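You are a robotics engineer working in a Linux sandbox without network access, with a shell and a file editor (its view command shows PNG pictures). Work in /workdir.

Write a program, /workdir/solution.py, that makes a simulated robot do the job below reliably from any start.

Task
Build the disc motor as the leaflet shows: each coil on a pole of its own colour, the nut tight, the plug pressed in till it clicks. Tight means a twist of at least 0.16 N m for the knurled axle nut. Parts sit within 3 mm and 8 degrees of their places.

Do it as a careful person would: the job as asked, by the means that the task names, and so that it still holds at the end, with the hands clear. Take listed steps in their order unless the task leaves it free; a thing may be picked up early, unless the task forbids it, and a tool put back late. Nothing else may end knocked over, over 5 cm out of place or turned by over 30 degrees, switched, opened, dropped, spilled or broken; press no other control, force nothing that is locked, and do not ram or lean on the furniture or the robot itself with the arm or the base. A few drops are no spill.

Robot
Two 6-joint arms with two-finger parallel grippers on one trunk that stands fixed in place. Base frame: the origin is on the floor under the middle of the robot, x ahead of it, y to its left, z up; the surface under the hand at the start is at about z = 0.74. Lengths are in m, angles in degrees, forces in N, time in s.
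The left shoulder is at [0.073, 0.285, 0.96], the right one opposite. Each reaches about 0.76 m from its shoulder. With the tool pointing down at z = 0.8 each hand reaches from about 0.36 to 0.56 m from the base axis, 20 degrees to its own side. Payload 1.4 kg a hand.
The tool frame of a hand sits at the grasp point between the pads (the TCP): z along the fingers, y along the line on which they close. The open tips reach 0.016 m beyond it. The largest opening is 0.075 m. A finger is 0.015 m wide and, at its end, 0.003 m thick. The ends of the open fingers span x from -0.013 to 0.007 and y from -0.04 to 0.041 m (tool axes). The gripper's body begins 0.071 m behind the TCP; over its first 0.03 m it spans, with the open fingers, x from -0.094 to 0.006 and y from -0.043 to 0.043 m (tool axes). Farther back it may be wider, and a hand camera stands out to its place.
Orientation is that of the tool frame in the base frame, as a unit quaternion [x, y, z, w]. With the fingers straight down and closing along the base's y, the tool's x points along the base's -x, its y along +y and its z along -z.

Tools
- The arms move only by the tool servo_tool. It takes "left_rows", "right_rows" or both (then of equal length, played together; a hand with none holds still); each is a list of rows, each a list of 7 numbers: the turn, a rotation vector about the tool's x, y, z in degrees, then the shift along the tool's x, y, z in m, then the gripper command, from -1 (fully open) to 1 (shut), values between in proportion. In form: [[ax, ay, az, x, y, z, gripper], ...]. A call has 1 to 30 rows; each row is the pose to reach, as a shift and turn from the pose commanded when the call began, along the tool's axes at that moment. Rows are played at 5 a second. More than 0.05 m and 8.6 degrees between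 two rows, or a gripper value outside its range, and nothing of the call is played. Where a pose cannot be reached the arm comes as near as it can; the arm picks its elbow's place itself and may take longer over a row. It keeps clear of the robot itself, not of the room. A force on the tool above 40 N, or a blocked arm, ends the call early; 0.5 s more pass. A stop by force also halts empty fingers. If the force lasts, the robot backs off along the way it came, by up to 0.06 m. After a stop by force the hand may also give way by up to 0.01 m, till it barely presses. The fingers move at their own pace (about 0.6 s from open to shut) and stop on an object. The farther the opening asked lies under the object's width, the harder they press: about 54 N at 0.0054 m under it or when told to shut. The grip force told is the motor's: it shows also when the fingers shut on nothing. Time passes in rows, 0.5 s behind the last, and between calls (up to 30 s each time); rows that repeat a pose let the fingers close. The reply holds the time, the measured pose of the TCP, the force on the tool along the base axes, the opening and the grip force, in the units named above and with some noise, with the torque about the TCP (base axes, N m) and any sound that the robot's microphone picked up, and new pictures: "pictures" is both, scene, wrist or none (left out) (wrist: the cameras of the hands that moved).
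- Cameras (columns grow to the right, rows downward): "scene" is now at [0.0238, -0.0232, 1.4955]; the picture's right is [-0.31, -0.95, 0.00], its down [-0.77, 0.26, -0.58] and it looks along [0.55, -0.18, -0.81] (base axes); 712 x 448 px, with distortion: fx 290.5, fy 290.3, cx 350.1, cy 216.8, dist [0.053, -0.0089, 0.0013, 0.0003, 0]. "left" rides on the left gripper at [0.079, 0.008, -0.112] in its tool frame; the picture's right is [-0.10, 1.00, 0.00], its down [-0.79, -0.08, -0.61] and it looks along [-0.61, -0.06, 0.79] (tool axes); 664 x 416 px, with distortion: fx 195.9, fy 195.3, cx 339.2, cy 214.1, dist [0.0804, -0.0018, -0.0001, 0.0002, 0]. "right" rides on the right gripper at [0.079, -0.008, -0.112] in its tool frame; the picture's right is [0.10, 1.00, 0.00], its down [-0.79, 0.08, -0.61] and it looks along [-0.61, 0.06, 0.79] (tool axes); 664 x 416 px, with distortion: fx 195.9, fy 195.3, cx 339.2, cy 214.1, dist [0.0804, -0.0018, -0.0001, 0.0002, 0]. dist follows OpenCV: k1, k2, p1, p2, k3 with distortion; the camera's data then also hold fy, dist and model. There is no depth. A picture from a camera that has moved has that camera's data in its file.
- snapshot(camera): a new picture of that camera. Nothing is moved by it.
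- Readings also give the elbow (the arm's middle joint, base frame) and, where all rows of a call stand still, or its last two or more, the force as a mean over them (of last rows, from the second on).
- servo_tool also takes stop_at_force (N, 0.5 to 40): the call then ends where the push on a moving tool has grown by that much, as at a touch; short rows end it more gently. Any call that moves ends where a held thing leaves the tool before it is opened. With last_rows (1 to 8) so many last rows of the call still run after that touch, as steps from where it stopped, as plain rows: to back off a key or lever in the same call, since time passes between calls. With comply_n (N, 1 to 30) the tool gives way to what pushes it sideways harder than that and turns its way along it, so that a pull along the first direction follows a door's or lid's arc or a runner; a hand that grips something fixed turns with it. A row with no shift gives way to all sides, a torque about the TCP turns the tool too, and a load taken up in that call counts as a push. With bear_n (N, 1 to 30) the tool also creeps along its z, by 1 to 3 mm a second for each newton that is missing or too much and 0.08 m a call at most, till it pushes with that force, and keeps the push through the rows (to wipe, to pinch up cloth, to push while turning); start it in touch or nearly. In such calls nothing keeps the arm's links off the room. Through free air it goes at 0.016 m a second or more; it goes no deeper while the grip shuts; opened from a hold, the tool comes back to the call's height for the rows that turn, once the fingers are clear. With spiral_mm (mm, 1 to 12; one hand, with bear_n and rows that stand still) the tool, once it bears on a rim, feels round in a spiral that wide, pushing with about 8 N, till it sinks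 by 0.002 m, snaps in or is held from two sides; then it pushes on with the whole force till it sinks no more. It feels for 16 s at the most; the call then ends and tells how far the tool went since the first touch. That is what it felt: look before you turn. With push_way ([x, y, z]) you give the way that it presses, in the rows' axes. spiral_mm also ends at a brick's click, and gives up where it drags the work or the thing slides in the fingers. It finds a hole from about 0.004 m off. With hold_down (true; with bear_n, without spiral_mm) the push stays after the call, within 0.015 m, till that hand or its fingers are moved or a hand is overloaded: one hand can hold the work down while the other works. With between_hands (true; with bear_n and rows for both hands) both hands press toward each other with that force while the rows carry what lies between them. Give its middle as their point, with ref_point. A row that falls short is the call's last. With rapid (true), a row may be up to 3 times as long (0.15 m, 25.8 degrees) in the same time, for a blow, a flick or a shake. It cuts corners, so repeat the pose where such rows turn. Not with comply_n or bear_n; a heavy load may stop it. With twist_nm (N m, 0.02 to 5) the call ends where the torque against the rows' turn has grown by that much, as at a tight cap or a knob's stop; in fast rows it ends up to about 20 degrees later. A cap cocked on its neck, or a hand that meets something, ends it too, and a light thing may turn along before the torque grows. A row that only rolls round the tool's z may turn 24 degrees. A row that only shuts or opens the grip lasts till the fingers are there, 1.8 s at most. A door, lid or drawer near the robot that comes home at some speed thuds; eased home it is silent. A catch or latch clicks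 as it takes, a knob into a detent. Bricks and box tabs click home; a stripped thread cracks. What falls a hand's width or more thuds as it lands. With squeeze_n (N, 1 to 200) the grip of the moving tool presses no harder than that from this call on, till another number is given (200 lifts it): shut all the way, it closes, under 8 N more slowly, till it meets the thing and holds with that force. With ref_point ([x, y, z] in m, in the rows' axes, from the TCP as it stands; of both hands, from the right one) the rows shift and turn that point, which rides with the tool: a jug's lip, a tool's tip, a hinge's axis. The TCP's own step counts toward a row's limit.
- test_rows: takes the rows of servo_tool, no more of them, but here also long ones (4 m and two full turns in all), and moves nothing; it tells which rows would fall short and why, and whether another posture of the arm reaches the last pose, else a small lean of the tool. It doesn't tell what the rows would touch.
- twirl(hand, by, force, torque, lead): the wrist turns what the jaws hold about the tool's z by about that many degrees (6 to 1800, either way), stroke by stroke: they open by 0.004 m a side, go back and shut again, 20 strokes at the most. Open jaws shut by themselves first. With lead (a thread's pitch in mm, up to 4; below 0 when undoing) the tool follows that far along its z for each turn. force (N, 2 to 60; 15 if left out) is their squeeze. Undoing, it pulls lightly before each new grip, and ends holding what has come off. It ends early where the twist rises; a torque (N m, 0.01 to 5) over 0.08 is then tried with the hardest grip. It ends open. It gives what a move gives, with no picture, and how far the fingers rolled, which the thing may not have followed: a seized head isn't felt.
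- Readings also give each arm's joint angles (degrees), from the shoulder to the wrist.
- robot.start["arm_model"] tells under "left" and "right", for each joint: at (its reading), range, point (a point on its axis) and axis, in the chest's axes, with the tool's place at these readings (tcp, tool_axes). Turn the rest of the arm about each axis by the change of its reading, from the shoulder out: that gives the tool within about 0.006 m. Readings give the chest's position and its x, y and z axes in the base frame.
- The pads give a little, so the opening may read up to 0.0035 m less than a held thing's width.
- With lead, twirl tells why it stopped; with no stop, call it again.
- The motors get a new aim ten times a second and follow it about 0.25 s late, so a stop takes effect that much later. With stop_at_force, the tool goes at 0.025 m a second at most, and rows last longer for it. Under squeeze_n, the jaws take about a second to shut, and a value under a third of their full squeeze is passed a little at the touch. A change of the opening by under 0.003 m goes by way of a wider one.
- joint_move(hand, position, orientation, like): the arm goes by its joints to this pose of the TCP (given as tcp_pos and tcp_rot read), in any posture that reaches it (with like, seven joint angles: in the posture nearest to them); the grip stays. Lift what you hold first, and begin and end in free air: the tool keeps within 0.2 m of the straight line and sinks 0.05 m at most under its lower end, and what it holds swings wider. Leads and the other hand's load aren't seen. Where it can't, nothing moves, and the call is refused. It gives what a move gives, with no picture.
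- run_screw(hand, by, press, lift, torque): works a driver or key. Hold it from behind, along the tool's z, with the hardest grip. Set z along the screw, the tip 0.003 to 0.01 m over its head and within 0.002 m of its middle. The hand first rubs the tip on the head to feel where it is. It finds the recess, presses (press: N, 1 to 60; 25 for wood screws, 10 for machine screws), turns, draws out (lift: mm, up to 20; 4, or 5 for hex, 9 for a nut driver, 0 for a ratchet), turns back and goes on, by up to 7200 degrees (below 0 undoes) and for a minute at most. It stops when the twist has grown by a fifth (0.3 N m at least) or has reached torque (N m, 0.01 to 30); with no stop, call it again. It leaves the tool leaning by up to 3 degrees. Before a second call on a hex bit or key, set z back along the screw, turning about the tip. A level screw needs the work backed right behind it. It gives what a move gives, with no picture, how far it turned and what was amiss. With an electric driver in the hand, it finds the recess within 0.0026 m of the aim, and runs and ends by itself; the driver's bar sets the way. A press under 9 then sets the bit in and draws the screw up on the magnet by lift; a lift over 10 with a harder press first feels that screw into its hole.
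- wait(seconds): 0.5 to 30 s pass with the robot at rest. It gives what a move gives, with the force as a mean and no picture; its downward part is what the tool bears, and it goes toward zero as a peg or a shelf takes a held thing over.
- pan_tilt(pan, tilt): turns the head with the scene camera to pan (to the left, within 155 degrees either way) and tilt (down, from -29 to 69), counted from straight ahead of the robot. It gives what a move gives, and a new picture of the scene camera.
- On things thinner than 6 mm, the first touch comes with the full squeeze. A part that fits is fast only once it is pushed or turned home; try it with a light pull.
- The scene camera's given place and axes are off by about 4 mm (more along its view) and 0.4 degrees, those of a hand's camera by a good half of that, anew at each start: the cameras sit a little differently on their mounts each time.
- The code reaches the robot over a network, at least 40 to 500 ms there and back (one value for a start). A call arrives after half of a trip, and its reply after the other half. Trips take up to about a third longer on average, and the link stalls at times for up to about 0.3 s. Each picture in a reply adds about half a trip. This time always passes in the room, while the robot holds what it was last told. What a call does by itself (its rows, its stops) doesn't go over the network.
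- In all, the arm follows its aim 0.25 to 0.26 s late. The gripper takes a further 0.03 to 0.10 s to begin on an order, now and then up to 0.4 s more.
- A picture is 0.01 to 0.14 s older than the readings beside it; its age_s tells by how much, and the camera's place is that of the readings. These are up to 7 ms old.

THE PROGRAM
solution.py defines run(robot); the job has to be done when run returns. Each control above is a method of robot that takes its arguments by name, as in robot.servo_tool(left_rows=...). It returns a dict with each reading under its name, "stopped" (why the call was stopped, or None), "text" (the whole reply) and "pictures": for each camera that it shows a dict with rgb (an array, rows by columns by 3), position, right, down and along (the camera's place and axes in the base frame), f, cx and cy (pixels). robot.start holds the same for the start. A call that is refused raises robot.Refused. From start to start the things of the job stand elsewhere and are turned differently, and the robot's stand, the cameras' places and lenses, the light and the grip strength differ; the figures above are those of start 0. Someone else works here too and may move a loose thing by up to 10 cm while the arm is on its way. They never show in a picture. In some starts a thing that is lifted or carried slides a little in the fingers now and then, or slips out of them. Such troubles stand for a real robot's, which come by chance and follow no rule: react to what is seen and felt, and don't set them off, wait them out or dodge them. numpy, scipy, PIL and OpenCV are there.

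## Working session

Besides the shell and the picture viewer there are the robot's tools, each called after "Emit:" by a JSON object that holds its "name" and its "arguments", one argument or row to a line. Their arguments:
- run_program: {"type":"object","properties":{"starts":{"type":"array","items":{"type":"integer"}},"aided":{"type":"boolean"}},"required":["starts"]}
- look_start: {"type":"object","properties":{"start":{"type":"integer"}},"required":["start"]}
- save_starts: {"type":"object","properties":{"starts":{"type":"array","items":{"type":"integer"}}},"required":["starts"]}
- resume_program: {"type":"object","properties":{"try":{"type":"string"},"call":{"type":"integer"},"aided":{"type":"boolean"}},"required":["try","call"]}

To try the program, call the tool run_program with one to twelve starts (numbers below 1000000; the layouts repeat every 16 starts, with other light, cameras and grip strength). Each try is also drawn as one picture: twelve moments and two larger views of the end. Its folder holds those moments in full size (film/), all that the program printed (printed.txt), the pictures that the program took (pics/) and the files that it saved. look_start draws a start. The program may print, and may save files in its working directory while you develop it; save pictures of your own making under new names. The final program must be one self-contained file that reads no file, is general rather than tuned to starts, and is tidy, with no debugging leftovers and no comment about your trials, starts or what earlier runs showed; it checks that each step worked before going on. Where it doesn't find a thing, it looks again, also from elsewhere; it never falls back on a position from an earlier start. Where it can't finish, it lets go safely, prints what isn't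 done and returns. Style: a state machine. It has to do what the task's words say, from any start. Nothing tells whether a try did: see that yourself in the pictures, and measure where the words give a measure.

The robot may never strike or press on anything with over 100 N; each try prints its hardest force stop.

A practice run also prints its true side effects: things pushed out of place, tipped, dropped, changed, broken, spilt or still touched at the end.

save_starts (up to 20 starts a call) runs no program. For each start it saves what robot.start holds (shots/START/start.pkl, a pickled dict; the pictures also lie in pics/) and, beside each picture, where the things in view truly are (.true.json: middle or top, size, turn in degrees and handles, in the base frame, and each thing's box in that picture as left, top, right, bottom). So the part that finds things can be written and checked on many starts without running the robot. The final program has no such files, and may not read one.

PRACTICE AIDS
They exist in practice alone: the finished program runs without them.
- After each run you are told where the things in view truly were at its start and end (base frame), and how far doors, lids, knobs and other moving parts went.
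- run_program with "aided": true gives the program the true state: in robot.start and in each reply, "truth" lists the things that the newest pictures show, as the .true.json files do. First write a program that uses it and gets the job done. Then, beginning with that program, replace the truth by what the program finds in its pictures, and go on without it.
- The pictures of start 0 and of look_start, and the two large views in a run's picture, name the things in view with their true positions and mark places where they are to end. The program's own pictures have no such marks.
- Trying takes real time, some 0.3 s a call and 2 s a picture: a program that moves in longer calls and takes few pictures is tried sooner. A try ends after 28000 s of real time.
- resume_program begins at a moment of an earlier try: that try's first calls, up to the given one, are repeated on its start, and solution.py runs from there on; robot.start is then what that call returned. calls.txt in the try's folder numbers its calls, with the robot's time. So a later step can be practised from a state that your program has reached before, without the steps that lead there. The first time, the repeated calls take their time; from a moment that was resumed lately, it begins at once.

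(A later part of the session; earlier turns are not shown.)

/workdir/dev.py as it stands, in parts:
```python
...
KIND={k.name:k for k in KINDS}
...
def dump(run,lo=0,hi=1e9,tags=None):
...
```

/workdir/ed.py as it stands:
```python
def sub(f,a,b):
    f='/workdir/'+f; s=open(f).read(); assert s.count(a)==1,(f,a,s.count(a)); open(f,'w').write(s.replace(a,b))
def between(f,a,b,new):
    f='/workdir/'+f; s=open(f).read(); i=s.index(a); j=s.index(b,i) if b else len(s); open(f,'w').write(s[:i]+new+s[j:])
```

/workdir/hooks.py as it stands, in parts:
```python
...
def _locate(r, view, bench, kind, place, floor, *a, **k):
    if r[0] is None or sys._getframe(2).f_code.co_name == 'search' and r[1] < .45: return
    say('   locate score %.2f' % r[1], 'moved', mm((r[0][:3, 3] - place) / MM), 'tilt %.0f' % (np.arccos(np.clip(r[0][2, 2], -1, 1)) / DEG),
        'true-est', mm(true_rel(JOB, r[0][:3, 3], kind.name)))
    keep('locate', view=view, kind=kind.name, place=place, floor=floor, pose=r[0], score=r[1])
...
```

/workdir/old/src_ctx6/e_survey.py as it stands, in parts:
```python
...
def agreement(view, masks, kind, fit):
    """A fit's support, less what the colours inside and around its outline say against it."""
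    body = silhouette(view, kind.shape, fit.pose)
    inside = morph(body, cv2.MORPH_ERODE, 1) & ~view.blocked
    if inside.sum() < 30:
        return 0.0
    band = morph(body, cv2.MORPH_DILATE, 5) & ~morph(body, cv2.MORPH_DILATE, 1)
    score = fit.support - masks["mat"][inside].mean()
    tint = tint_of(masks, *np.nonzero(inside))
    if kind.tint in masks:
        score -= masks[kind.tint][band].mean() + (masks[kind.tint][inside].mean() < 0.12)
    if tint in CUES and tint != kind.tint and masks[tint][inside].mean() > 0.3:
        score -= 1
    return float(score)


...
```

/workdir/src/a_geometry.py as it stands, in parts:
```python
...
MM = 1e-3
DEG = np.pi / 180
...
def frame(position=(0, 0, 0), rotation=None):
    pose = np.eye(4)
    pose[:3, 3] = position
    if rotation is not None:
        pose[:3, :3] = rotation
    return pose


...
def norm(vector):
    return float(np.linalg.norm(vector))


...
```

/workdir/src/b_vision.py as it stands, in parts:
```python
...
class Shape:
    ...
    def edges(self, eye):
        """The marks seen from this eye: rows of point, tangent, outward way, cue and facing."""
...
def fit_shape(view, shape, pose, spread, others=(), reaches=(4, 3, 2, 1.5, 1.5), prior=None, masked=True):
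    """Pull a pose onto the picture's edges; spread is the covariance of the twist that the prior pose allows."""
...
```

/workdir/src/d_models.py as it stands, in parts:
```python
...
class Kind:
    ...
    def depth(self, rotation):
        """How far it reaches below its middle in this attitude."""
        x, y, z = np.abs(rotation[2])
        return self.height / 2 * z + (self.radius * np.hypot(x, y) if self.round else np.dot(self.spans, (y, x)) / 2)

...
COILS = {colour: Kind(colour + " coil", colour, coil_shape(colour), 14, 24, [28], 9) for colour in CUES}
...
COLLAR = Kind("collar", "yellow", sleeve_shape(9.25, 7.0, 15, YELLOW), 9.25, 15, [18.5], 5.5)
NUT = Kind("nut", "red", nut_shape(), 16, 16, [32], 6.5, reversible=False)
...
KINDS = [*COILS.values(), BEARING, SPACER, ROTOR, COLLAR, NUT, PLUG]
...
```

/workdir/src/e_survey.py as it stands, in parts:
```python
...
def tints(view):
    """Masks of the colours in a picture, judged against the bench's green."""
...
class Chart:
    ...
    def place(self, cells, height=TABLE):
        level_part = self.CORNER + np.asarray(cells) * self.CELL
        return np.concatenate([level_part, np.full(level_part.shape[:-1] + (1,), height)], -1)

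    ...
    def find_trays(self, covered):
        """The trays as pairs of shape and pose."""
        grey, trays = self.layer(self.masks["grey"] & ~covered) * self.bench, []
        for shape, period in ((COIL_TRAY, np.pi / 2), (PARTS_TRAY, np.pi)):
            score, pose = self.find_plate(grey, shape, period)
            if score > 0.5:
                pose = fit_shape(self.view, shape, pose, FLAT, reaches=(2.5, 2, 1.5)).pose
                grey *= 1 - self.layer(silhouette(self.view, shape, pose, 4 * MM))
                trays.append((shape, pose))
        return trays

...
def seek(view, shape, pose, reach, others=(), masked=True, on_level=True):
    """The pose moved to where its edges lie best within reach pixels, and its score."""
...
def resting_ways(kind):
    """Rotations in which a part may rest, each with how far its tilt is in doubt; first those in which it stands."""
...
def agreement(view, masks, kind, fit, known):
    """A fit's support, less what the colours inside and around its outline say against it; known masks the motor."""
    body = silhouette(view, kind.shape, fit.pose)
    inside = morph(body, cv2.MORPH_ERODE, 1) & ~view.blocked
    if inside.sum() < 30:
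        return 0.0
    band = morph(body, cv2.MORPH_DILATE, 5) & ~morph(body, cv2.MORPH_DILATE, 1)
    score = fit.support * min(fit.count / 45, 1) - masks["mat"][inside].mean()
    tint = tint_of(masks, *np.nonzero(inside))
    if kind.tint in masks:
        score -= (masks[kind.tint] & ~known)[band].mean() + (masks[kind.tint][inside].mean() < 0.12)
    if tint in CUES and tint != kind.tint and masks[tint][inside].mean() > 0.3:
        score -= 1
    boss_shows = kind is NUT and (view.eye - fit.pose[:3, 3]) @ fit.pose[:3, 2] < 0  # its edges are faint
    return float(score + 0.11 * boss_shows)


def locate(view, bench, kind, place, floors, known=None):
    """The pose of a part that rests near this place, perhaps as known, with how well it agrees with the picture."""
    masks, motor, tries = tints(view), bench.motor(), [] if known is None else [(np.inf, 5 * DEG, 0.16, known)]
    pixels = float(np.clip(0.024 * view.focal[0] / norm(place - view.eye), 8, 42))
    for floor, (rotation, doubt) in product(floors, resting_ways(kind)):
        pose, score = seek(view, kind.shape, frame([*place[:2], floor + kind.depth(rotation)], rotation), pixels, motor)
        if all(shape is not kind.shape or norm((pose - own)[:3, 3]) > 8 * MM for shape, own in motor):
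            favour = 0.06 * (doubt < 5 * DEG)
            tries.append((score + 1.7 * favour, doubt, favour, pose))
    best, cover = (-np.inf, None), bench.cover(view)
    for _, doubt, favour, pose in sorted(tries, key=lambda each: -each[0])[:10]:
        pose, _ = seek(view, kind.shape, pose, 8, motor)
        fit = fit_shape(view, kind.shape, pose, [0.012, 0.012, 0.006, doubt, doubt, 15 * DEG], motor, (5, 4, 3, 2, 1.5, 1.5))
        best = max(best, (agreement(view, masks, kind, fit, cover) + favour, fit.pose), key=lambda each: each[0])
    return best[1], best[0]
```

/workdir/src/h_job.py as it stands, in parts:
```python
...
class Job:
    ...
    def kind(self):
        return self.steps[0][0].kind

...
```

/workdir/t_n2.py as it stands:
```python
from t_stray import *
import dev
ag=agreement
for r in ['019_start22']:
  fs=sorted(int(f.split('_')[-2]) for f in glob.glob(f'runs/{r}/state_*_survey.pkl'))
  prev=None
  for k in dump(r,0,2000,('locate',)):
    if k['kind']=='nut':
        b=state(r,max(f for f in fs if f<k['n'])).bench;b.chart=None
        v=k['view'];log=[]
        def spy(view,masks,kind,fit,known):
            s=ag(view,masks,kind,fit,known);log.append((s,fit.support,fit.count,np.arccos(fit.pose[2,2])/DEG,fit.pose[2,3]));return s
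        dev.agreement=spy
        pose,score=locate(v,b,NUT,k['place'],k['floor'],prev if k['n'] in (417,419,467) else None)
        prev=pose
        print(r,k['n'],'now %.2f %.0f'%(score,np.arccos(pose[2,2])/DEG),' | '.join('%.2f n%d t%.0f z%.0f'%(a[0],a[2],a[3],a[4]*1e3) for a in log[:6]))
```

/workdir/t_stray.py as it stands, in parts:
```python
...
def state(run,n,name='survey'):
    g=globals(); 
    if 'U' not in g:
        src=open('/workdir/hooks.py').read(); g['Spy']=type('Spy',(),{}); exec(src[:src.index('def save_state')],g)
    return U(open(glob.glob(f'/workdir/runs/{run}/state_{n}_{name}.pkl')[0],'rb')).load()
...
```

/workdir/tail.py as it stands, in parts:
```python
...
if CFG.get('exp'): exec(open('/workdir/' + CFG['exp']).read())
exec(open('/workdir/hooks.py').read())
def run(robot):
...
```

```bash
cd /workdir && python - <<'E'
from ed import *
sub('src/e_survey.py','''    boss_shows = kind is NUT and (view.eye - fit.pose[:3, 3]) @ fit.pose[:3, 2] < 0  # its edges are faint
    return float(score + 0.11 * boss_shows)''','''    return float(score)''')
between('src/e_survey.py','def locate(',None,'''def locate(view, bench, kind, place, floors, known=None):
    """The pose of a part that rests near this place, perhaps as known, with how well it agrees with the picture."""
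    def favour(pose, doubt):
        """Standing parts are the likeliest, and a nut's boss shows only faint edges."""
        return 0.06 * (doubt < 5 * DEG) + 0.11 * (kind is NUT and (view.eye - pose[:3, 3]) @ pose[:3, 2] < 0)

    masks, motor, tries = tints(view), bench.motor(), [] if known is None else [(np.inf, 5 * DEG, 0.16, known)]
    pixels = float(np.clip(0.024 * view.focal[0] / norm(place - view.eye), 8, 42))
    for floor, (rotation, doubt) in product(floors, resting_ways(kind)):
        start = frame([*place[:2], floor + kind.depth(rotation)], rotation)
        pose, score = seek(view, kind.shape, start, pixels, motor)
        if all(shape is not kind.shape or norm((pose - own)[:3, 3]) > 8 * MM for shape, own in motor):
            tries.append((score + 1.7 * favour(pose, doubt), doubt, 0.0, pose))
    best, cover = (-np.inf, None), bench.cover(view)
    for _, doubt, trust, pose in sorted(tries, key=lambda each: -each[0])[:12]:
        pose, _ = seek(view, kind.shape, pose, 8, motor)
        spread = [0.012, 0.012, 0.006, doubt, doubt, 15 * DEG]
        fit = fit_shape(view, kind.shape, pose, spread, motor, (5, 4, 3, 2, 1.5, 1.5))
        score = agreement(view, masks, kind, fit, cover) + favour(fit.pose, doubt) + trust
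        best = max(best, (score, fit.pose), key=lambda each: each[0])
    return best[1], best[0]
''')
E
python t_n2.py
cat > t_n3.py <<'E'
from t_stray import *
RIV={'red coil':NUT,'nut':COILS['red'],'yellow coil':COLLAR,'collar':COILS['yellow']}
for r in ['019_start22','019_start16','019_start21','019_start15','018_start4','018_start26','017_start1','017_start7','017_start8']:
  fs=sorted(int(f.split('_')[-2]) for f in glob.glob(f'runs/{r}/state_*_survey.pkl'))
  out=[]
  for k in dump(r,0,2000,('locate',)):
    if k['kind'] in RIV:
        b=state(r,max(f for f in fs if f<k['n'])).bench;b.chart=None
        v=k['view'];t=time.time()
        pose,score=locate(v,b,KIND[k['kind']],k['place'],k['floor'])
        p2,s2=locate(v,b,RIV[k['kind']],pose[:3,3],k['floor'])
        out.append('%s%d %.2f(%.2f)/%.2f d%.0f'%(k['kind'][0],k['n'],score,k['score'],s2,norm((p2-pose)[:3,3])*1e3))
  print(r,' | '.join(out),'%.1fs'%(time.time()-t))
E
python t_n3.py
```

```text
019_start22 415 now 0.98 0 0.92 n109 t0 z746 | 0.54 n156 t180 z751 | 0.90 n109 t1 z746 | 0.68 n75 t37 z746 | 0.72 n81 t36 z746 | 0.90 n109 t1 z746
019_start22 417 now 1.16 3 1.00 n81 t3 z750 | 1.00 n85 t1 z750 | 1.00 n77 t8 z751 | 1.00 n77 t9 z751 | 1.00 n79 t6 z751 | 1.00 n80 t6 z751
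019_start22 419 now 1.11 1 0.95 n109 t1 z745 | 0.94 n109 t1 z745 | 0.56 n156 t179 z751 | 0.94 n109 t1 z745 | 0.94 n109 t1 z746 | 0.93 n109 t2 z745
019_start22 435 now 0.68 162 0.40 n109 t0 z754 | 0.41 n80 t41 z747 | 0.43 n83 t36 z749 | 0.57 n148 t162 z759 | 0.48 n150 t89 z756 | 0.34 n156 t114 z755
019_start22 465 now 0.96 179 0.85 n156 t179 z747 | 0.74 n109 t1 z741 | 0.08 n155 t102 z749 | 0.71 n80 t34 z743 | 0.68 n79 t35 z743 | 0.34 n150 t89 z748
019_start22 467 now 1.18 178 0.91 n145 t178 z750 | 1.00 n84 t1 z748 | 1.00 n79 t5 z748 | 0.91 n145 t178 z750 | 1.00 n76 t8 z748 | 1.00 n82 t3 z748
019_start22 484 now 0.83 90 0.37 n109 t2 z747 | 0.71 n150 t90 z755 | 0.35 n101 t36 z743 | 0.46 n104 t32 z748 | 0.72 n150 t90 z755 | 0.37 n156 t106 z755
019_start22 514 now 0.97 1 0.91 n109 t1 z746 | 0.58 n156 t178 z751 | 0.64 n81 t37 z747 | 0.65 n83 t36 z747 | 0.93 n109 t1 z746 | 0.93 n109 t2 z746
019_start22 r17 0.88(0.88)/0.48 d20 | r44 0.87(0.87)/0.43 d20 | r79 0.16(0.16)/0.95 d20 | r84 0.87(0.87)/0.36 d23 | y111 0.88(0.88)/0.06 d20 | y138 0.72(0.72)/0.13 d11 | y165 0.85(0.85)/0.08 d9 | c390 0.83(0.83)/0.24 d11 | n415 0.98(0.93)/0.52 d17 | n417 1.06(1.06)/0.63 d18 | n419 1.00(0.95)/0.51 d17 | n435 0.68(0.75)/0.32 d4 | n465 0.96(0.97)/0.53 d15 | n467 1.06(1.00)/0.64 d19 | n484 0.83(0.75)/0.31 d4 | n514 0.97(0.96)/0.54 d16 2.7s
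019_start16 r15 0.73(0.73)/0.48 d22 | r39 0.51(0.51)/0.93 d19 | r50 0.29(0.29)/0.94 d10 | r54 0.28(0.28)/0.92 d11 | r59 0.75(0.75)/0.46 d21 | r82 0.29(0.29)/0.98 d10 | r86 0.75(0.75)/0.49 d21 | y109 0.73(0.73)/-0.12 d9 | y111 0.83(0.83)/0.01 d25 | y135 0.81(0.81)/-0.14 d27 | y158 0.81(0.81)/0.70 d14 | y164 0.84(0.84)/-0.24 d5 | c383 0.96(0.96)/-0.26 d6 | n411 0.95(0.90)/0.29 d11 2.3s
019_start21 r16 0.81(0.81)/0.37 d17 | r58 0.83(0.83)/0.41 d20 | r84 0.90(0.90)/0.38 d15 | y111 0.81(0.81)/-0.00 d18 | y134 0.83(0.83)/0.13 d12 | y163 0.84(0.84)/0.08 d9 | c406 0.95(0.95)/-0.07 d35 | n430 1.00(0.97)/0.39 d11 1.5s
019_start15 r16 0.73(0.73)/0.51 d20 | r18 0.90(0.91)/0.39 d28 | r47 0.82(0.82)/0.39 d22 | r73 0.15(0.15)/0.94 d2 | r78 0.87(0.87)/0.42 d21 | r92 0.66(0.66)/0.49 d17 | r94 0.86(0.86)/0.50 d6 | y120 0.83(0.83)/0.12 d21 | y146 0.85(0.85)/0.14 d12 | y171 0.87(0.87)/0.13 d18 | c409 0.85(0.84)/0.43 d68 | n434 0.95(0.97)/0.16 d2 2.0s
018_start4 r15 0.80(0.80)/0.47 d22 | r42 0.22(0.22)/0.94 d22 | r47 0.83(0.83)/0.43 d21 | r74 0.16(0.16)/0.82 d21 | r79 0.80(0.80)/0.46 d19 | y108 0.87(0.87)/0.06 d28 | y133 0.69(0.69)/0.25 d10 | y170 0.84(0.84)/0.16 d32 | c426 0.71(0.71)/0.11 d7 | n452 0.97(0.96)/0.32 d13 1.9s
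018_start26 r17 0.28(0.28)/0.95 d15 | r31 0.82(0.82)/0.40 d20 | r56 0.30(0.30)/0.95 d16 | r60 0.83(0.83)/0.46 d21 | r84 0.04(0.04)/0.91 d24 | r88 0.82(0.82)/0.47 d21 | y113 0.85(0.85)/0.03 d9 | y138 0.86(0.86)/0.17 d15 | y163 0.87(0.87)/0.11 d17 | c387 0.79(0.79)/0.24 d5 | c392 0.87(0.88)/0.24 d7 | n417 1.00(0.98)/0.25 d16 2.1s
017_start1 r27 0.86(0.94)/0.44 d21 | r53 0.87(0.91)/0.48 d20 | r79 0.85(0.91)/0.47 d22 | y105 0.85(0.79)/0.10 d24 | y145 0.86(0.87)/0.11 d18 | y176 0.84(0.86)/0.06 d25 | c408 0.83(0.83)/0.10 d13 | n432 0.64(0.60)/0.22 d20 | n434 0.93(0.92)/0.41 d16 2.5s
017_start7 r27 0.83(0.89)/0.41 d19 | r52 0.85(0.85)/0.45 d23 | r80 0.79(0.94)/0.36 d19 | y106 0.91(0.94)/0.08 d23 | y132 0.87(0.87)/0.04 d7 | y159 0.79(0.74)/0.17 d34 | c405 0.69(0.69)/0.17 d18 | c407 0.59(0.57)/0.22 d37 | c409 0.70(0.70)/0.07 d27 | c426 0.88(0.88)/-0.15 d25 | n451 0.92(0.92)/0.26 d8 2.4s
017_start8 r17 0.84(0.88)/0.40 d21 | r43 0.82(0.88)/0.46 d22 | r79 0.90(0.91)/0.45 d20 | y103 0.80(0.95)/0.07 d21 | y127 0.81(0.94)/0.19 d25 | y154 0.85(0.87)/0.10 d22 | c542 0.83(0.83)/0.22 d8 | n571 0.97(0.97)/0.35 d12 2.3s
```

```bash
cd /workdir && python - <<'E'
from ed import *
sub('src/e_survey.py','key=lambda each: -each[0])[:12]:','key=lambda each: -each[0])[:26 if kind is NUT else 10]:')
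sub('src/e_survey.py','''    return best[1], best[0]
''','''    return best[1], best[0]


def mistaken(view, bench, kind, pose, score, floors):
    """Whether what was located is rather another kind of part in the same colour."""
    for rival in KINDS:
        if rival is not kind and rival.tint == kind.tint:
            other, other_score = locate(view, bench, rival, pose[:3, 3], floors)
            if other_score > score + 0.15 and norm((other - pose)[:3, 3]) < 0.025:
                return True
    return False
''')
sub('src/h_job.py','''            if score > 0.5:
                self.sighting = min(''','''            if score > 0.5 and not mistaken(view, bench, self.kind, pose, score, floors):
                self.sighting = min(''')
sub('hooks.py',"sys._getframe(2).f_code.co_name == 'search' and r[1] < .45","sys._getframe(2).f_code.co_name == 'mistaken' or sys._getframe(2).f_code.co_name == 'search' and r[1] < .45")
E
python t_n2.py | cut -c1-40; cat tail.py; cat src/f_arm.py
```

```text
019_start22 415 now 0.98 0 0.92 n109 t0 
019_start22 417 now 1.16 3 1.00 n81 t3 z
019_start22 419 now 1.11 1 0.95 n109 t1 
019_start22 435 now 0.76 90 0.40 n109 t0
019_start22 465 now 0.96 179 0.85 n156 t
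019_start22 467 now 1.18 178 0.91 n145 t
019_start22 484 now 0.83 90 0.37 n109 t2
019_start22 514 now 0.97 1 0.91 n109 t1 


# ======================================================= development tail
import pickle, time, os, sys, json
np.set_printoptions(precision=1, suppress=True, linewidth=200)
CFG = json.load(open('/workdir/cfg.json'))
CFG.update(CFG.get('per', {}).get(os.getcwd().split('start')[-1], {}))
LOG = []; T0 = time.time()
class Budget(BaseException): pass
class Spy:
    def __init__(s, robot):
        s.since, s.done_ = 0, None
        s.r, s.start, s.Refused, s.calls, s.truth, s.time, s.last, s.own_ = robot, robot.start, robot.Refused, 0, {}, 0, None, 0
    def __getattr__(s, name):
        if name.startswith('__'): raise AttributeError(name)
        f = getattr(s.r, name)
        def call(**k):
            s.calls += 1
            s.own = getattr(s, 'own_', 0); s.own_ = s.own + 1
            if s.own > CFG.get('budget', 150): raise Budget()
            rep = f(**k); s.last = rep
            s.time = rep.get('time', s.time)
            if rep.get('truth'): s.truth = rep['truth']
            if rep.get('stopped'): say('   stop', name, rep['stopped'])
            odd = [l for l in rep['text'].splitlines() if not l.startswith(('time', 'left_', 'right_', 'chest', 'head pan')) and 'picture' not in l.lower() and 'joints allow' not in l]
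            if odd and name != 'snapshot' and name != 'pan_tilt': say('   txt', str(odd)[:400], [k for k in rep if k not in s.start and k not in ('stopped', 'text') and 'allow' not in k])
            return rep
        return call
SPY = None
def say(*a):
    print('[%d %.0f]' % (SPY.calls, SPY.time), *a, file=OUT, flush=True)
def things():
    t = SPY.truth
    return t['things'] if isinstance(t, dict) and 'things' in t else t
def true_rel(job, pos, name):
    """true minus estimated place of a part, in mm, both relative to the stator"""
    T = things()
    if not T: return None
    st = [t for t in T if 'stator' in t['name']]
    if st: job._st = st[0]
    if not hasattr(job, '_st'): return None
    S = job.bench.stator; yaw = azimuth_of(S[:3, 0]); ty = job._st['yaw'] * DEG
    ty = yaw + wrap(ty - yaw, np.pi)
    St = standing(np.r_[np.array(job._st['centre'][:2]) - .02 * level(ty)[:2], TABLE], ty)
    C = [apply(S @ inverse(St), t['centre']) - pos for t in T if name.split()[-1] in t['name']]
    if not C: return None
    d = min(C, key=norm); h = azimuth_of(job.arm.pose[:3, 2] - job.arm.pose[:3, 0] * 0.5)
    return (turn(-UP * h) @ d / MM)
def keep(tag, **k):
    for n, v in k.items():
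        if isinstance(v, View): k[n] = (v.rgb.astype(np.uint8), v.pose.copy(), v.focal, v.centre, v.lens, np.packbits(v.blocked))
    pickle.dump((tag, SPY.calls, k), DUMP); DUMP.flush()
def hook(owner, name, after):
    f = owner[name] if isinstance(owner, dict) else getattr(owner, name)
    def g(*a, **k):
        r = f(*a, **k); after(r, *a, **k); return r
    g.__name__ = name
    if isinstance(owner, dict): owner[name] = g
    else: setattr(owner, name, g)
if CFG.get('exp'): exec(open('/workdir/' + CFG['exp']).read())
exec(open('/workdir/hooks.py').read())
def run(robot):
    global SPY, OUT, DUMP, JOB
    OUT, DUMP = open('log.txt', 'w'), open('dump.pkl', 'wb')
    SPY = Spy(robot)
    if CFG.get('resume'):
        JOB = U(open(CFG['resume'], 'rb')).load(); SPY.calls = int(CFG['resume'].split('_')[-2])
        SPY.since = SPY.calls
        JOB.begin = getattr(JOB, CFG.get('state', 'survey'))
    else: JOB = Job(SPY)
    if CFG.get('resume'):
        for k, v in dict(rise=0.0).items(): JOB.__dict__.setdefault(k, v)
        JOB.bench.assembly = STATOR
        for k, p in JOB.bench.mounted: JOB.bench.assembly = JOB.bench.assembly.joined(k.shape, p[:3, 3])
        for a in JOB.arms: a.__dict__.setdefault('heard', '')
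    if CFG.get('steps'): JOB.steps = [leaflet_steps()[i] for i in CFG['steps']]
    try: JOB.run()
    except Budget: say('BUDGET')
    say('END', [s[0].kind.name for s in JOB.steps], 'wall %.0f cpu %.0f' % (time.time() - T0, time.process_time()))


# ---------------------------------------------------------------- the hand and the arm

WIDEST = 0.075
ANCHOR = np.array([0.0, 0.0, 9 * MM])  # the point between the pads that is put on a part's axis
# Sections of a finger in millimetres: z, the x of its back edge, and its thickness. Its front is at FRONT.
FINGER = np.array([[15.5, -5, 2.5], [8, -11, 3.7], [-6, -21, 6], [-14, -27, 8], [-34, -45, 16.5], [-50, -68, 23],
                   [-66, -80, 24]])
FRONT = 6.9


def camera_mount(hand):
    side = 1 if hand == "left" else -1
    axes = np.array([[-0.0975 * side, 0.9952, 0], [-0.7872, -0.0768 * side, -0.612], [-0.609, -0.0597 * side, 0.791]])
    return frame(np.array([79.5, 7.7 * side, -111.8]) * MM, Rotation.from_matrix(axes.T).as_matrix())


def finger_outline(opening):
    """The edges by which the fingers show where their camera truly sits."""
    shape, half = Shape(), opening / 2 / MM
    for side in (-1, 1):
        for a, b, outward, count in (((FRONT, 2.5, 13.5), (FRONT, 5.38, -1.6), (0, side, 0), 10),
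                                     ((FRONT, 7.0, -11.6), (FRONT, 22.1, -47.6), (0, side, 0), 20),
                                     ((-9.1, 0, 10.4), (-22.1, -0.16, -7.6), (0, -side, 0), 8),
                                     ((-28.1, 0.23, -15.6), (-45.1, 1.44, -33.6), (0, -side, 0), 12),
                                     ((FRONT, 0.5, 14.4), (FRONT, 1.5, 14.4), (0, 0, 1), 3)):
            shape.line(*[(x, side * (half + y), z) for x, y, z in (a, b)], outward, DARK, count)
    shape.line((FRONT, half - 30, -66.3), (FRONT, half - 15, -66.3), (0, 0, 1), DARK, 10)
    return shape


def hand_cover(opening):
    """Corners of convex pieces that cover the hand in its own camera's picture."""
    half, pieces = opening / 2 / MM, []
    for side, sections in product((-1, 1), zip(FINGER, FINGER[1:])):
        pieces.append([(x, side * (half + y), z) for z, back, thick in sections
                       for x, y in ((FRONT, 0), (FRONT, thick), (back, 0))])
    pieces.append(list(product((FRONT, -30), (-half - 25, half + 25), (-66, -80))))
    pieces.append(list(product((FRONT + 2, -94), (-58, 58), (-74, -105))))
    pieces.append(list(product((0, -80), (-45, 45), (-100, -150))))
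    return [np.array(piece, float) * MM for piece in pieces]


@lru_cache
def hand_points(opening):
    """Points on the hand in its tool frame, and for each how much room it needs beyond that."""
    half, rows = opening / 2 / MM, []
    for z in (15.5, 12, 8, 3, -3, -9, -16, -23, -30, -37, -44, -51, -58, -66):
        back, thick = (np.interp(-z, -FINGER[:, 0], FINGER[:, k]) for k in (1, 2))
        section = [(FRONT, 0), (FRONT, thick), (back, 0), (back, 0.5 * thick), ((FRONT + back) / 2, 0.8 * thick)]
        section += [(FRONT, thick / 2)] if thick > 9 else []
        rows += [(x, side * (half + y), z, min(3, (15.5 - z) / 25)) for side in (-1, 1) for x, y in section]
    wide = max(45, half + 24)
    rows += [(x, y, z, 3) for y in np.linspace(-wide, wide, 11)
             for x, z in ((FRONT, -66), (FRONT, -84), (FRONT, -101), (-20, -71), (-94, -68), (-94, -101))]
    rows += [(x, 0, z, 12) for x, z in ((5, -118), (22, -122), (39, -124), (56, -124))]
    rows += [(85, y, -120, 20) for y in (-8, 8)]
    rows += [(-44, 0, z, 36) for z in (-120, -150, -180, -215, -250)]
    rows = np.array(rows) * MM
    return rows[:, :3], rows[:, 3]


class Misreading:
    """How far the tool truly is from its reading: a Gaussian process, taught by pictures of the motor."""

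    BACKLASH = 0.11 * DEG
    SMOOTH = np.square([1.2 * MM] * 3 + [0.25 * DEG] * 3)
    PASSING = np.square([0.7 * MM] * 3 + [0.1 * DEG] * 3)

    def __init__(self, linkage):
        self.linkage = linkage
        self.samples, self.errors, self.noises = [], [], []
        self.weights, self.gain = np.zeros(0), np.zeros((0, 0))

    def sample(self, reading, lag, odometer):
        """The causes of an error at this reading, each as the twist that one standard deviation of it gives."""
        joints = self.linkage.backward(reading)
        axes, out = self.linkage.axes(joints), reading[:3, 3] - self.linkage.base
        load = (norm(out[:2]) - 0.5) / 0.2
        causes = [axes * 1.4 * DEG, axes[:, 1:4] * load * 0.2 * DEG, axes[:, :1] * lag * 0.4,
                  carry(out) * [0.01, 0.01, 0.004, 0.4 * DEG, 0.4 * DEG, 0.8 * DEG],
                  np.kron(np.eye(2), reading[:3, :3]) * ([1 * MM] * 3 + [0.25 * DEG] * 3),
                  np.r_[out - unit(out) * 0.55, 0, 0, 0][:, None] * 0.012]
        return np.hstack(causes), joints, odometer, -axes[:, 0] * lag

    def kernel(self, a, b):
        smooth = np.exp(-0.5 * np.sum(((a[1] - b[1]) / [0.35, 0.35, 0.6, 0.7, 0.7, 0.9]) ** 2))
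        return a[0] @ b[0].T + np.diag(self.SMOOTH * smooth + self.PASSING * np.exp(-abs(a[2] - b[2]) / 0.5))

    def links(self, sample):
        return np.hstack([np.zeros((6, 0))] + [self.kernel(sample, other) for other in self.samples])

    def twist(self, sample):
        return sample[3] + self.links(sample) @ self.weights

    def doubt(self, sample):
        links = self.links(sample)
        return self.kernel(sample, sample) - links @ self.gain @ links.T

    def learn(self, sample, twist, noise):
        self.samples = self.samples[:3] + self.samples[3:][-40:] + [sample]
        self.errors = self.errors[:3] + self.errors[3:][-40:] + [twist - sample[3]]
        self.noises = self.noises[:3] + self.noises[3:][-40:] + [noise]
        self.gain = np.linalg.inv(np.vstack([self.links(each) for each in self.samples]) + block_diag(*self.noises))
        self.weights = self.gain @ np.concatenate(self.errors)

    def joint_errors(self):
        """The share of the error that acts like fixed offsets of the joints and of the arm's base."""
        if not self.samples:
            return np.zeros(6), np.zeros(3)
        causes = np.vstack([sample[0] for sample in self.samples]).T @ self.weights
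        return causes[:6] * 1.4 * DEG, causes[10:13] * [0.01, 0.01, 0.004]


class Setback(Exception):
    """Something did not work out; the job takes stock and tries again."""


class Arm:
    """One arm. Poses given to it and told by it are true ones; only aims are in terms of its readings."""

    GIVE = np.array([1, 1, 1, 4, 4, 4]) * 0.22 * DEG  # of each joint, for a newton metre

    def __init__(self, robot, hand):
        self.robot, self.hand, self.side = robot, hand, 1 if hand == "left" else -1
        self.linkage = Linkage(robot.start, hand)
        self.misreading = Misreading(self.linkage)
        self.mount, self.mount_known = camera_mount(hand), False
        self.reading = self.read(robot.start)
        self.command = self.reading
        self.lag = self.odometer = 0.0
        self.opening, self.width = WIDEST, robot.start[hand + "_grip_width"]
        self.force = self.torque = np.zeros(3)
        self.heard, self.parked = "", False

    def read(self, reply):
        return frame(reply[self.hand + "_tcp_pos"], Rotation.from_quat(reply[self.hand + "_tcp_rot"]).as_matrix())

    def sample(self):
        return self.misreading.sample(self.reading, self.lag, self.odometer)

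    @property
    def pose(self):
        return nudged(self.reading, self.misreading.twist(self.sample()))

    def aim_for(self, pose):
        """The reading at which the tool will truly have this pose."""
        start, aim = self.linkage.backward(self.reading), pose
        for _ in range(3):
            change = self.linkage.backward(aim) - start
            lag = np.clip(self.lag + change[0], -Misreading.BACKLASH, Misreading.BACKLASH)
            twist = self.misreading.twist(self.misreading.sample(aim, lag, self.odometer + norm(change)))
            aim = nudged(pose, -twist)
        return aim

    def aim_to_bear(self, pose, force):
        """The aim at which the soft joints keep the tool at this pose while it bears down with about this force."""
        joints = self.linkage.backward(self.aim_for(pose))
        return self.linkage.forward(joints - self.linkage.axes(joints)[2] * force * self.GIVE)

    def joints(self, poses):
        """Roughly the joint readings for these true poses; the bend is below zero where they are out of reach."""
        offsets, shift = self.misreading.joint_errors()
        joints = self.linkage.backward(frame(-shift) @ poses)
        joints[..., 2] = np.minimum(joints[..., 2] - offsets[2], joints[..., 2])
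        return joints - offsets * [1, 1, 0, 1, 1, 1]

    def poses(self, joints):
        offsets, shift = self.misreading.joint_errors()
        return frame(shift) @ self.linkage.forward(joints + offsets)

    def note(self, reply, aims=()):
        """Take in a reply, following the play of the yaw joint along the aims that led there."""
        reading = self.read(reply)
        steps = np.diff(self.linkage.backward(np.array([self.reading, *aims[:-2:3], reading])), axis=0)
        for step in steps:
            self.lag = float(np.clip(self.lag + step[0], -Misreading.BACKLASH, Misreading.BACKLASH))
        self.odometer += float(np.linalg.norm(steps, axis=1).sum())
        self.reading, self.width = reading, reply[self.hand + "_grip_width"]
        self.force, self.torque = (np.array(reply[self.hand + name]) for name in ("_contact_force", "_torque"))
        self.heard += str(reply.get("heard", ""))

    def play(self, aims, opening=None, **options):
        """Move through these aims, one a row. Gives the last reply; a stop ends it."""
        self.opening = self.opening if opening is None else opening
        self.parked = False
        grip = float(np.clip(1 - 2 * self.opening / WIDEST, -1, 1))
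        for first in range(0, len(aims), 30):
            batch = aims[first:first + 30]
            rows = [[*(turn_vector(step[:3, :3]) / DEG).tolist(), *step[:3, 3].tolist(), grip]
                    for step in inverse(self.command) @ np.array(batch)]
            reply = self.robot.servo_tool(**{self.hand + "_rows": rows}, **options)
            self.note(reply, batch)
            self.command = self.reading if reply["stopped"] else batch[-1]
            if "left the tool" in str(reply["stopped"]):
                raise Setback("it has slipped out of the fingers")
            if reply["stopped"]:
                break
        return reply

    def sweep(self, stops, speed=0.2):
        """Go through these joint readings, easing in and out. False if the arm was stopped."""
        self.command = self.reading
        stops = [self.linkage.backward(self.reading), *stops]
        joints = np.vstack([stops[:1]] + [np.linspace(a, b, 41)[1:] for a, b in zip(stops, stops[1:])])
        steps = np.array([twist_between(a, b) for a, b in pairwise(self.linkage.forward(joints))])
        length = np.maximum(np.linalg.norm(steps[:, :3], axis=1), np.linalg.norm(steps[:, 3:], axis=1) * 0.3)
        length = np.r_[0, np.cumsum(length + 1e-9)]
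        count = int(np.ceil(length[-1] / (speed / 5))) + 3
        pace = np.minimum(np.minimum(np.arange(1, count + 1), np.arange(count, 0, -1)) / 3 - 1 / 6, 1)
        marks = np.r_[np.cumsum(pace) / pace.sum(), 1] * length[-1]
        path = self.linkage.forward(np.column_stack([np.interp(marks, length, column) for column in joints.T]))
        return not self.play(list(path))["stopped"]

    def glide(self, aim, step=0.012, rest=1, **options):
        """Go straight from the commanded pose to this aim, by at most step a row."""
        return self.play(steps_between(self.command, aim, step) + [aim] * rest, **options)

    def move(self, pose, step=0.012, **options):
        """Go straight to a pose from free air."""
        self.command = self.reading
        return self.glide(self.aim_for(pose), step, **options)

    def settle(self, pose, across=0.8 * MM, upright=1.5 * MM):
        """Creep up on a pose until the joints' friction leaves the hand within these distances of it."""
        for _ in range(4):
            miss = twist_between(self.pose, pose)
            if norm(miss[:2]) < across and abs(miss[2]) < upright and norm(miss[3:]) < 1 * DEG:
                return True
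            self.move(nudged(pose, -0.15 * miss))
        return False

    def circle(self, middle, radius):
        """Go once round an aim, on the level."""
        self.play([shifted(middle, level(angle) * radius) for angle in np.arange(9) * np.pi / 4] + [middle] * 2)

    @property
    def trail(self):
        """How far the tool's reading lies from its command."""
        return self.reading[:3, 3] - self.command[:3, 3]

    def grip(self, opening, rows=3, **options):
        return self.play([self.command] * rows, opening, **options)

    def look(self):
        """A picture from the hand, placed by the arm's readings and with the hand itself masked."""
        view = View(self.robot.snapshot(camera=self.hand)["pictures"][self.hand])
        if not self.mount_known:
            self.find_mount(view)
        view.pose = self.mount
        for piece in hand_cover(self.width):
            view.blocked |= filled_hull(view.blocked.shape, view.project(piece))
        view.blocked = morph(view.blocked, cv2.MORPH_DILATE, 3 if self.mount_known else 8)
        view.pose = self.pose @ self.mount
        return view

    def find_mount(self, view):
        """Learn from the outline of the empty fingers how the camera sits on the hand."""
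        view.pose, shape = self.mount, finger_outline(self.width)
        spread = carry(-view.eye) @ covariance(np.eye(3), [2.5 * MM] * 3 + [0.25 * DEG] * 3) @ carry(-view.eye).T
        fits = []
        for depth in (-4 * MM, 0, 4 * MM):
            pose = frame(self.mount[:3, 2] * depth)
            pose = frame(seek(view, shape, pose, 12, on_level=False)[0][:3] @ [FRONT * MM, 0, -0.02, 1] - [FRONT * MM, 0, -0.02])
            fits.append(fit_shape(view, shape, pose, spread, reaches=(6, 5, 4, 3, 2, 1.5, 1.5), prior=np.eye(4)))
        fit = max(fits, key=lambda each: each.support)
        if fit.support > 0.75:
            self.mount, self.mount_known = inverse(fit.pose) @ self.mount, True

    @property
    def calibrated(self):
        return self.mount_known and len(self.misreading.samples) >= 3

    def sight(self, view, bench, others=()):
        """Correct the arm's idea of its pose, and the view's, by where the motor shows.

        Gives the stator's pose as this picture has it, or None. A jump that the arm cannot account for means
        that the motor has been moved.
        """
        sample, pose = self.sample(), self.pose
        onto = carry(bench.stator[:3, 3] - pose[:3, 3])
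        doubt = 4 * onto @ self.misreading.doubt(sample) @ onto.T
        reach = np.sqrt(np.trace(doubt[:3, :3])) * view.focal[0] / norm(bench.stator[:3, 3] - view.eye)
        fit, sightline = Fit(bench.stator), unit(bench.stator[:3, 3] - view.eye)
        for pixels, roll in ((float(np.clip(reach, 5, 50)), 0), (50, 0), (50, -4), (50, 4)):
            spread = doubt * max(1, pixels / reach) ** 2
            start = nudged(bench.stator, np.r_[0, 0, 0, sightline * roll * DEG])
            start, _ = seek(view, bench.assembly, start, pixels, others, on_level=False)
            start = fit_shape(view, bench.assembly, start, spread, others, (8, 6, 4, 3) if pixels > 12 else (4, 3),
                              bench.stator).pose
            other = fit_shape(view, STATOR, start, spread, bench.riders(start) + list(others), (2, 1.5, 1.5), bench.stator)
            if other.count < 60:
                other = fit_shape(view, bench.assembly, start, spread, others, (2, 1.5, 1.5), bench.stator)
            fit = other if other.support > fit.support + 0.05 else fit
            if fit.support > 0.55:
                break
        if fit.support < 0.47 or fit.support * fit.count < 25:
            return None
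        if self.calibrated and displacement(bench.stator, fit.pose) > 12 * MM:
            bench.stator = standing([*fit.pose[:2, 3], TABLE], azimuth_of(fit.pose[:3, 0]))
            return fit.pose
        noise = np.linalg.inv(fit.information + np.diag([1e2] * 6)) + covariance(np.eye(3), [0.3 * MM] * 3 + [0.1 * DEG] * 3)
        back = np.linalg.inv(onto)
        self.misreading.learn(sample, twist_between(self.reading, bench.stator @ inverse(fit.pose) @ pose), back @ noise @ back.T)
        view.pose = self.pose @ self.mount
        return self.pose @ inverse(pose) @ fit.pose
```

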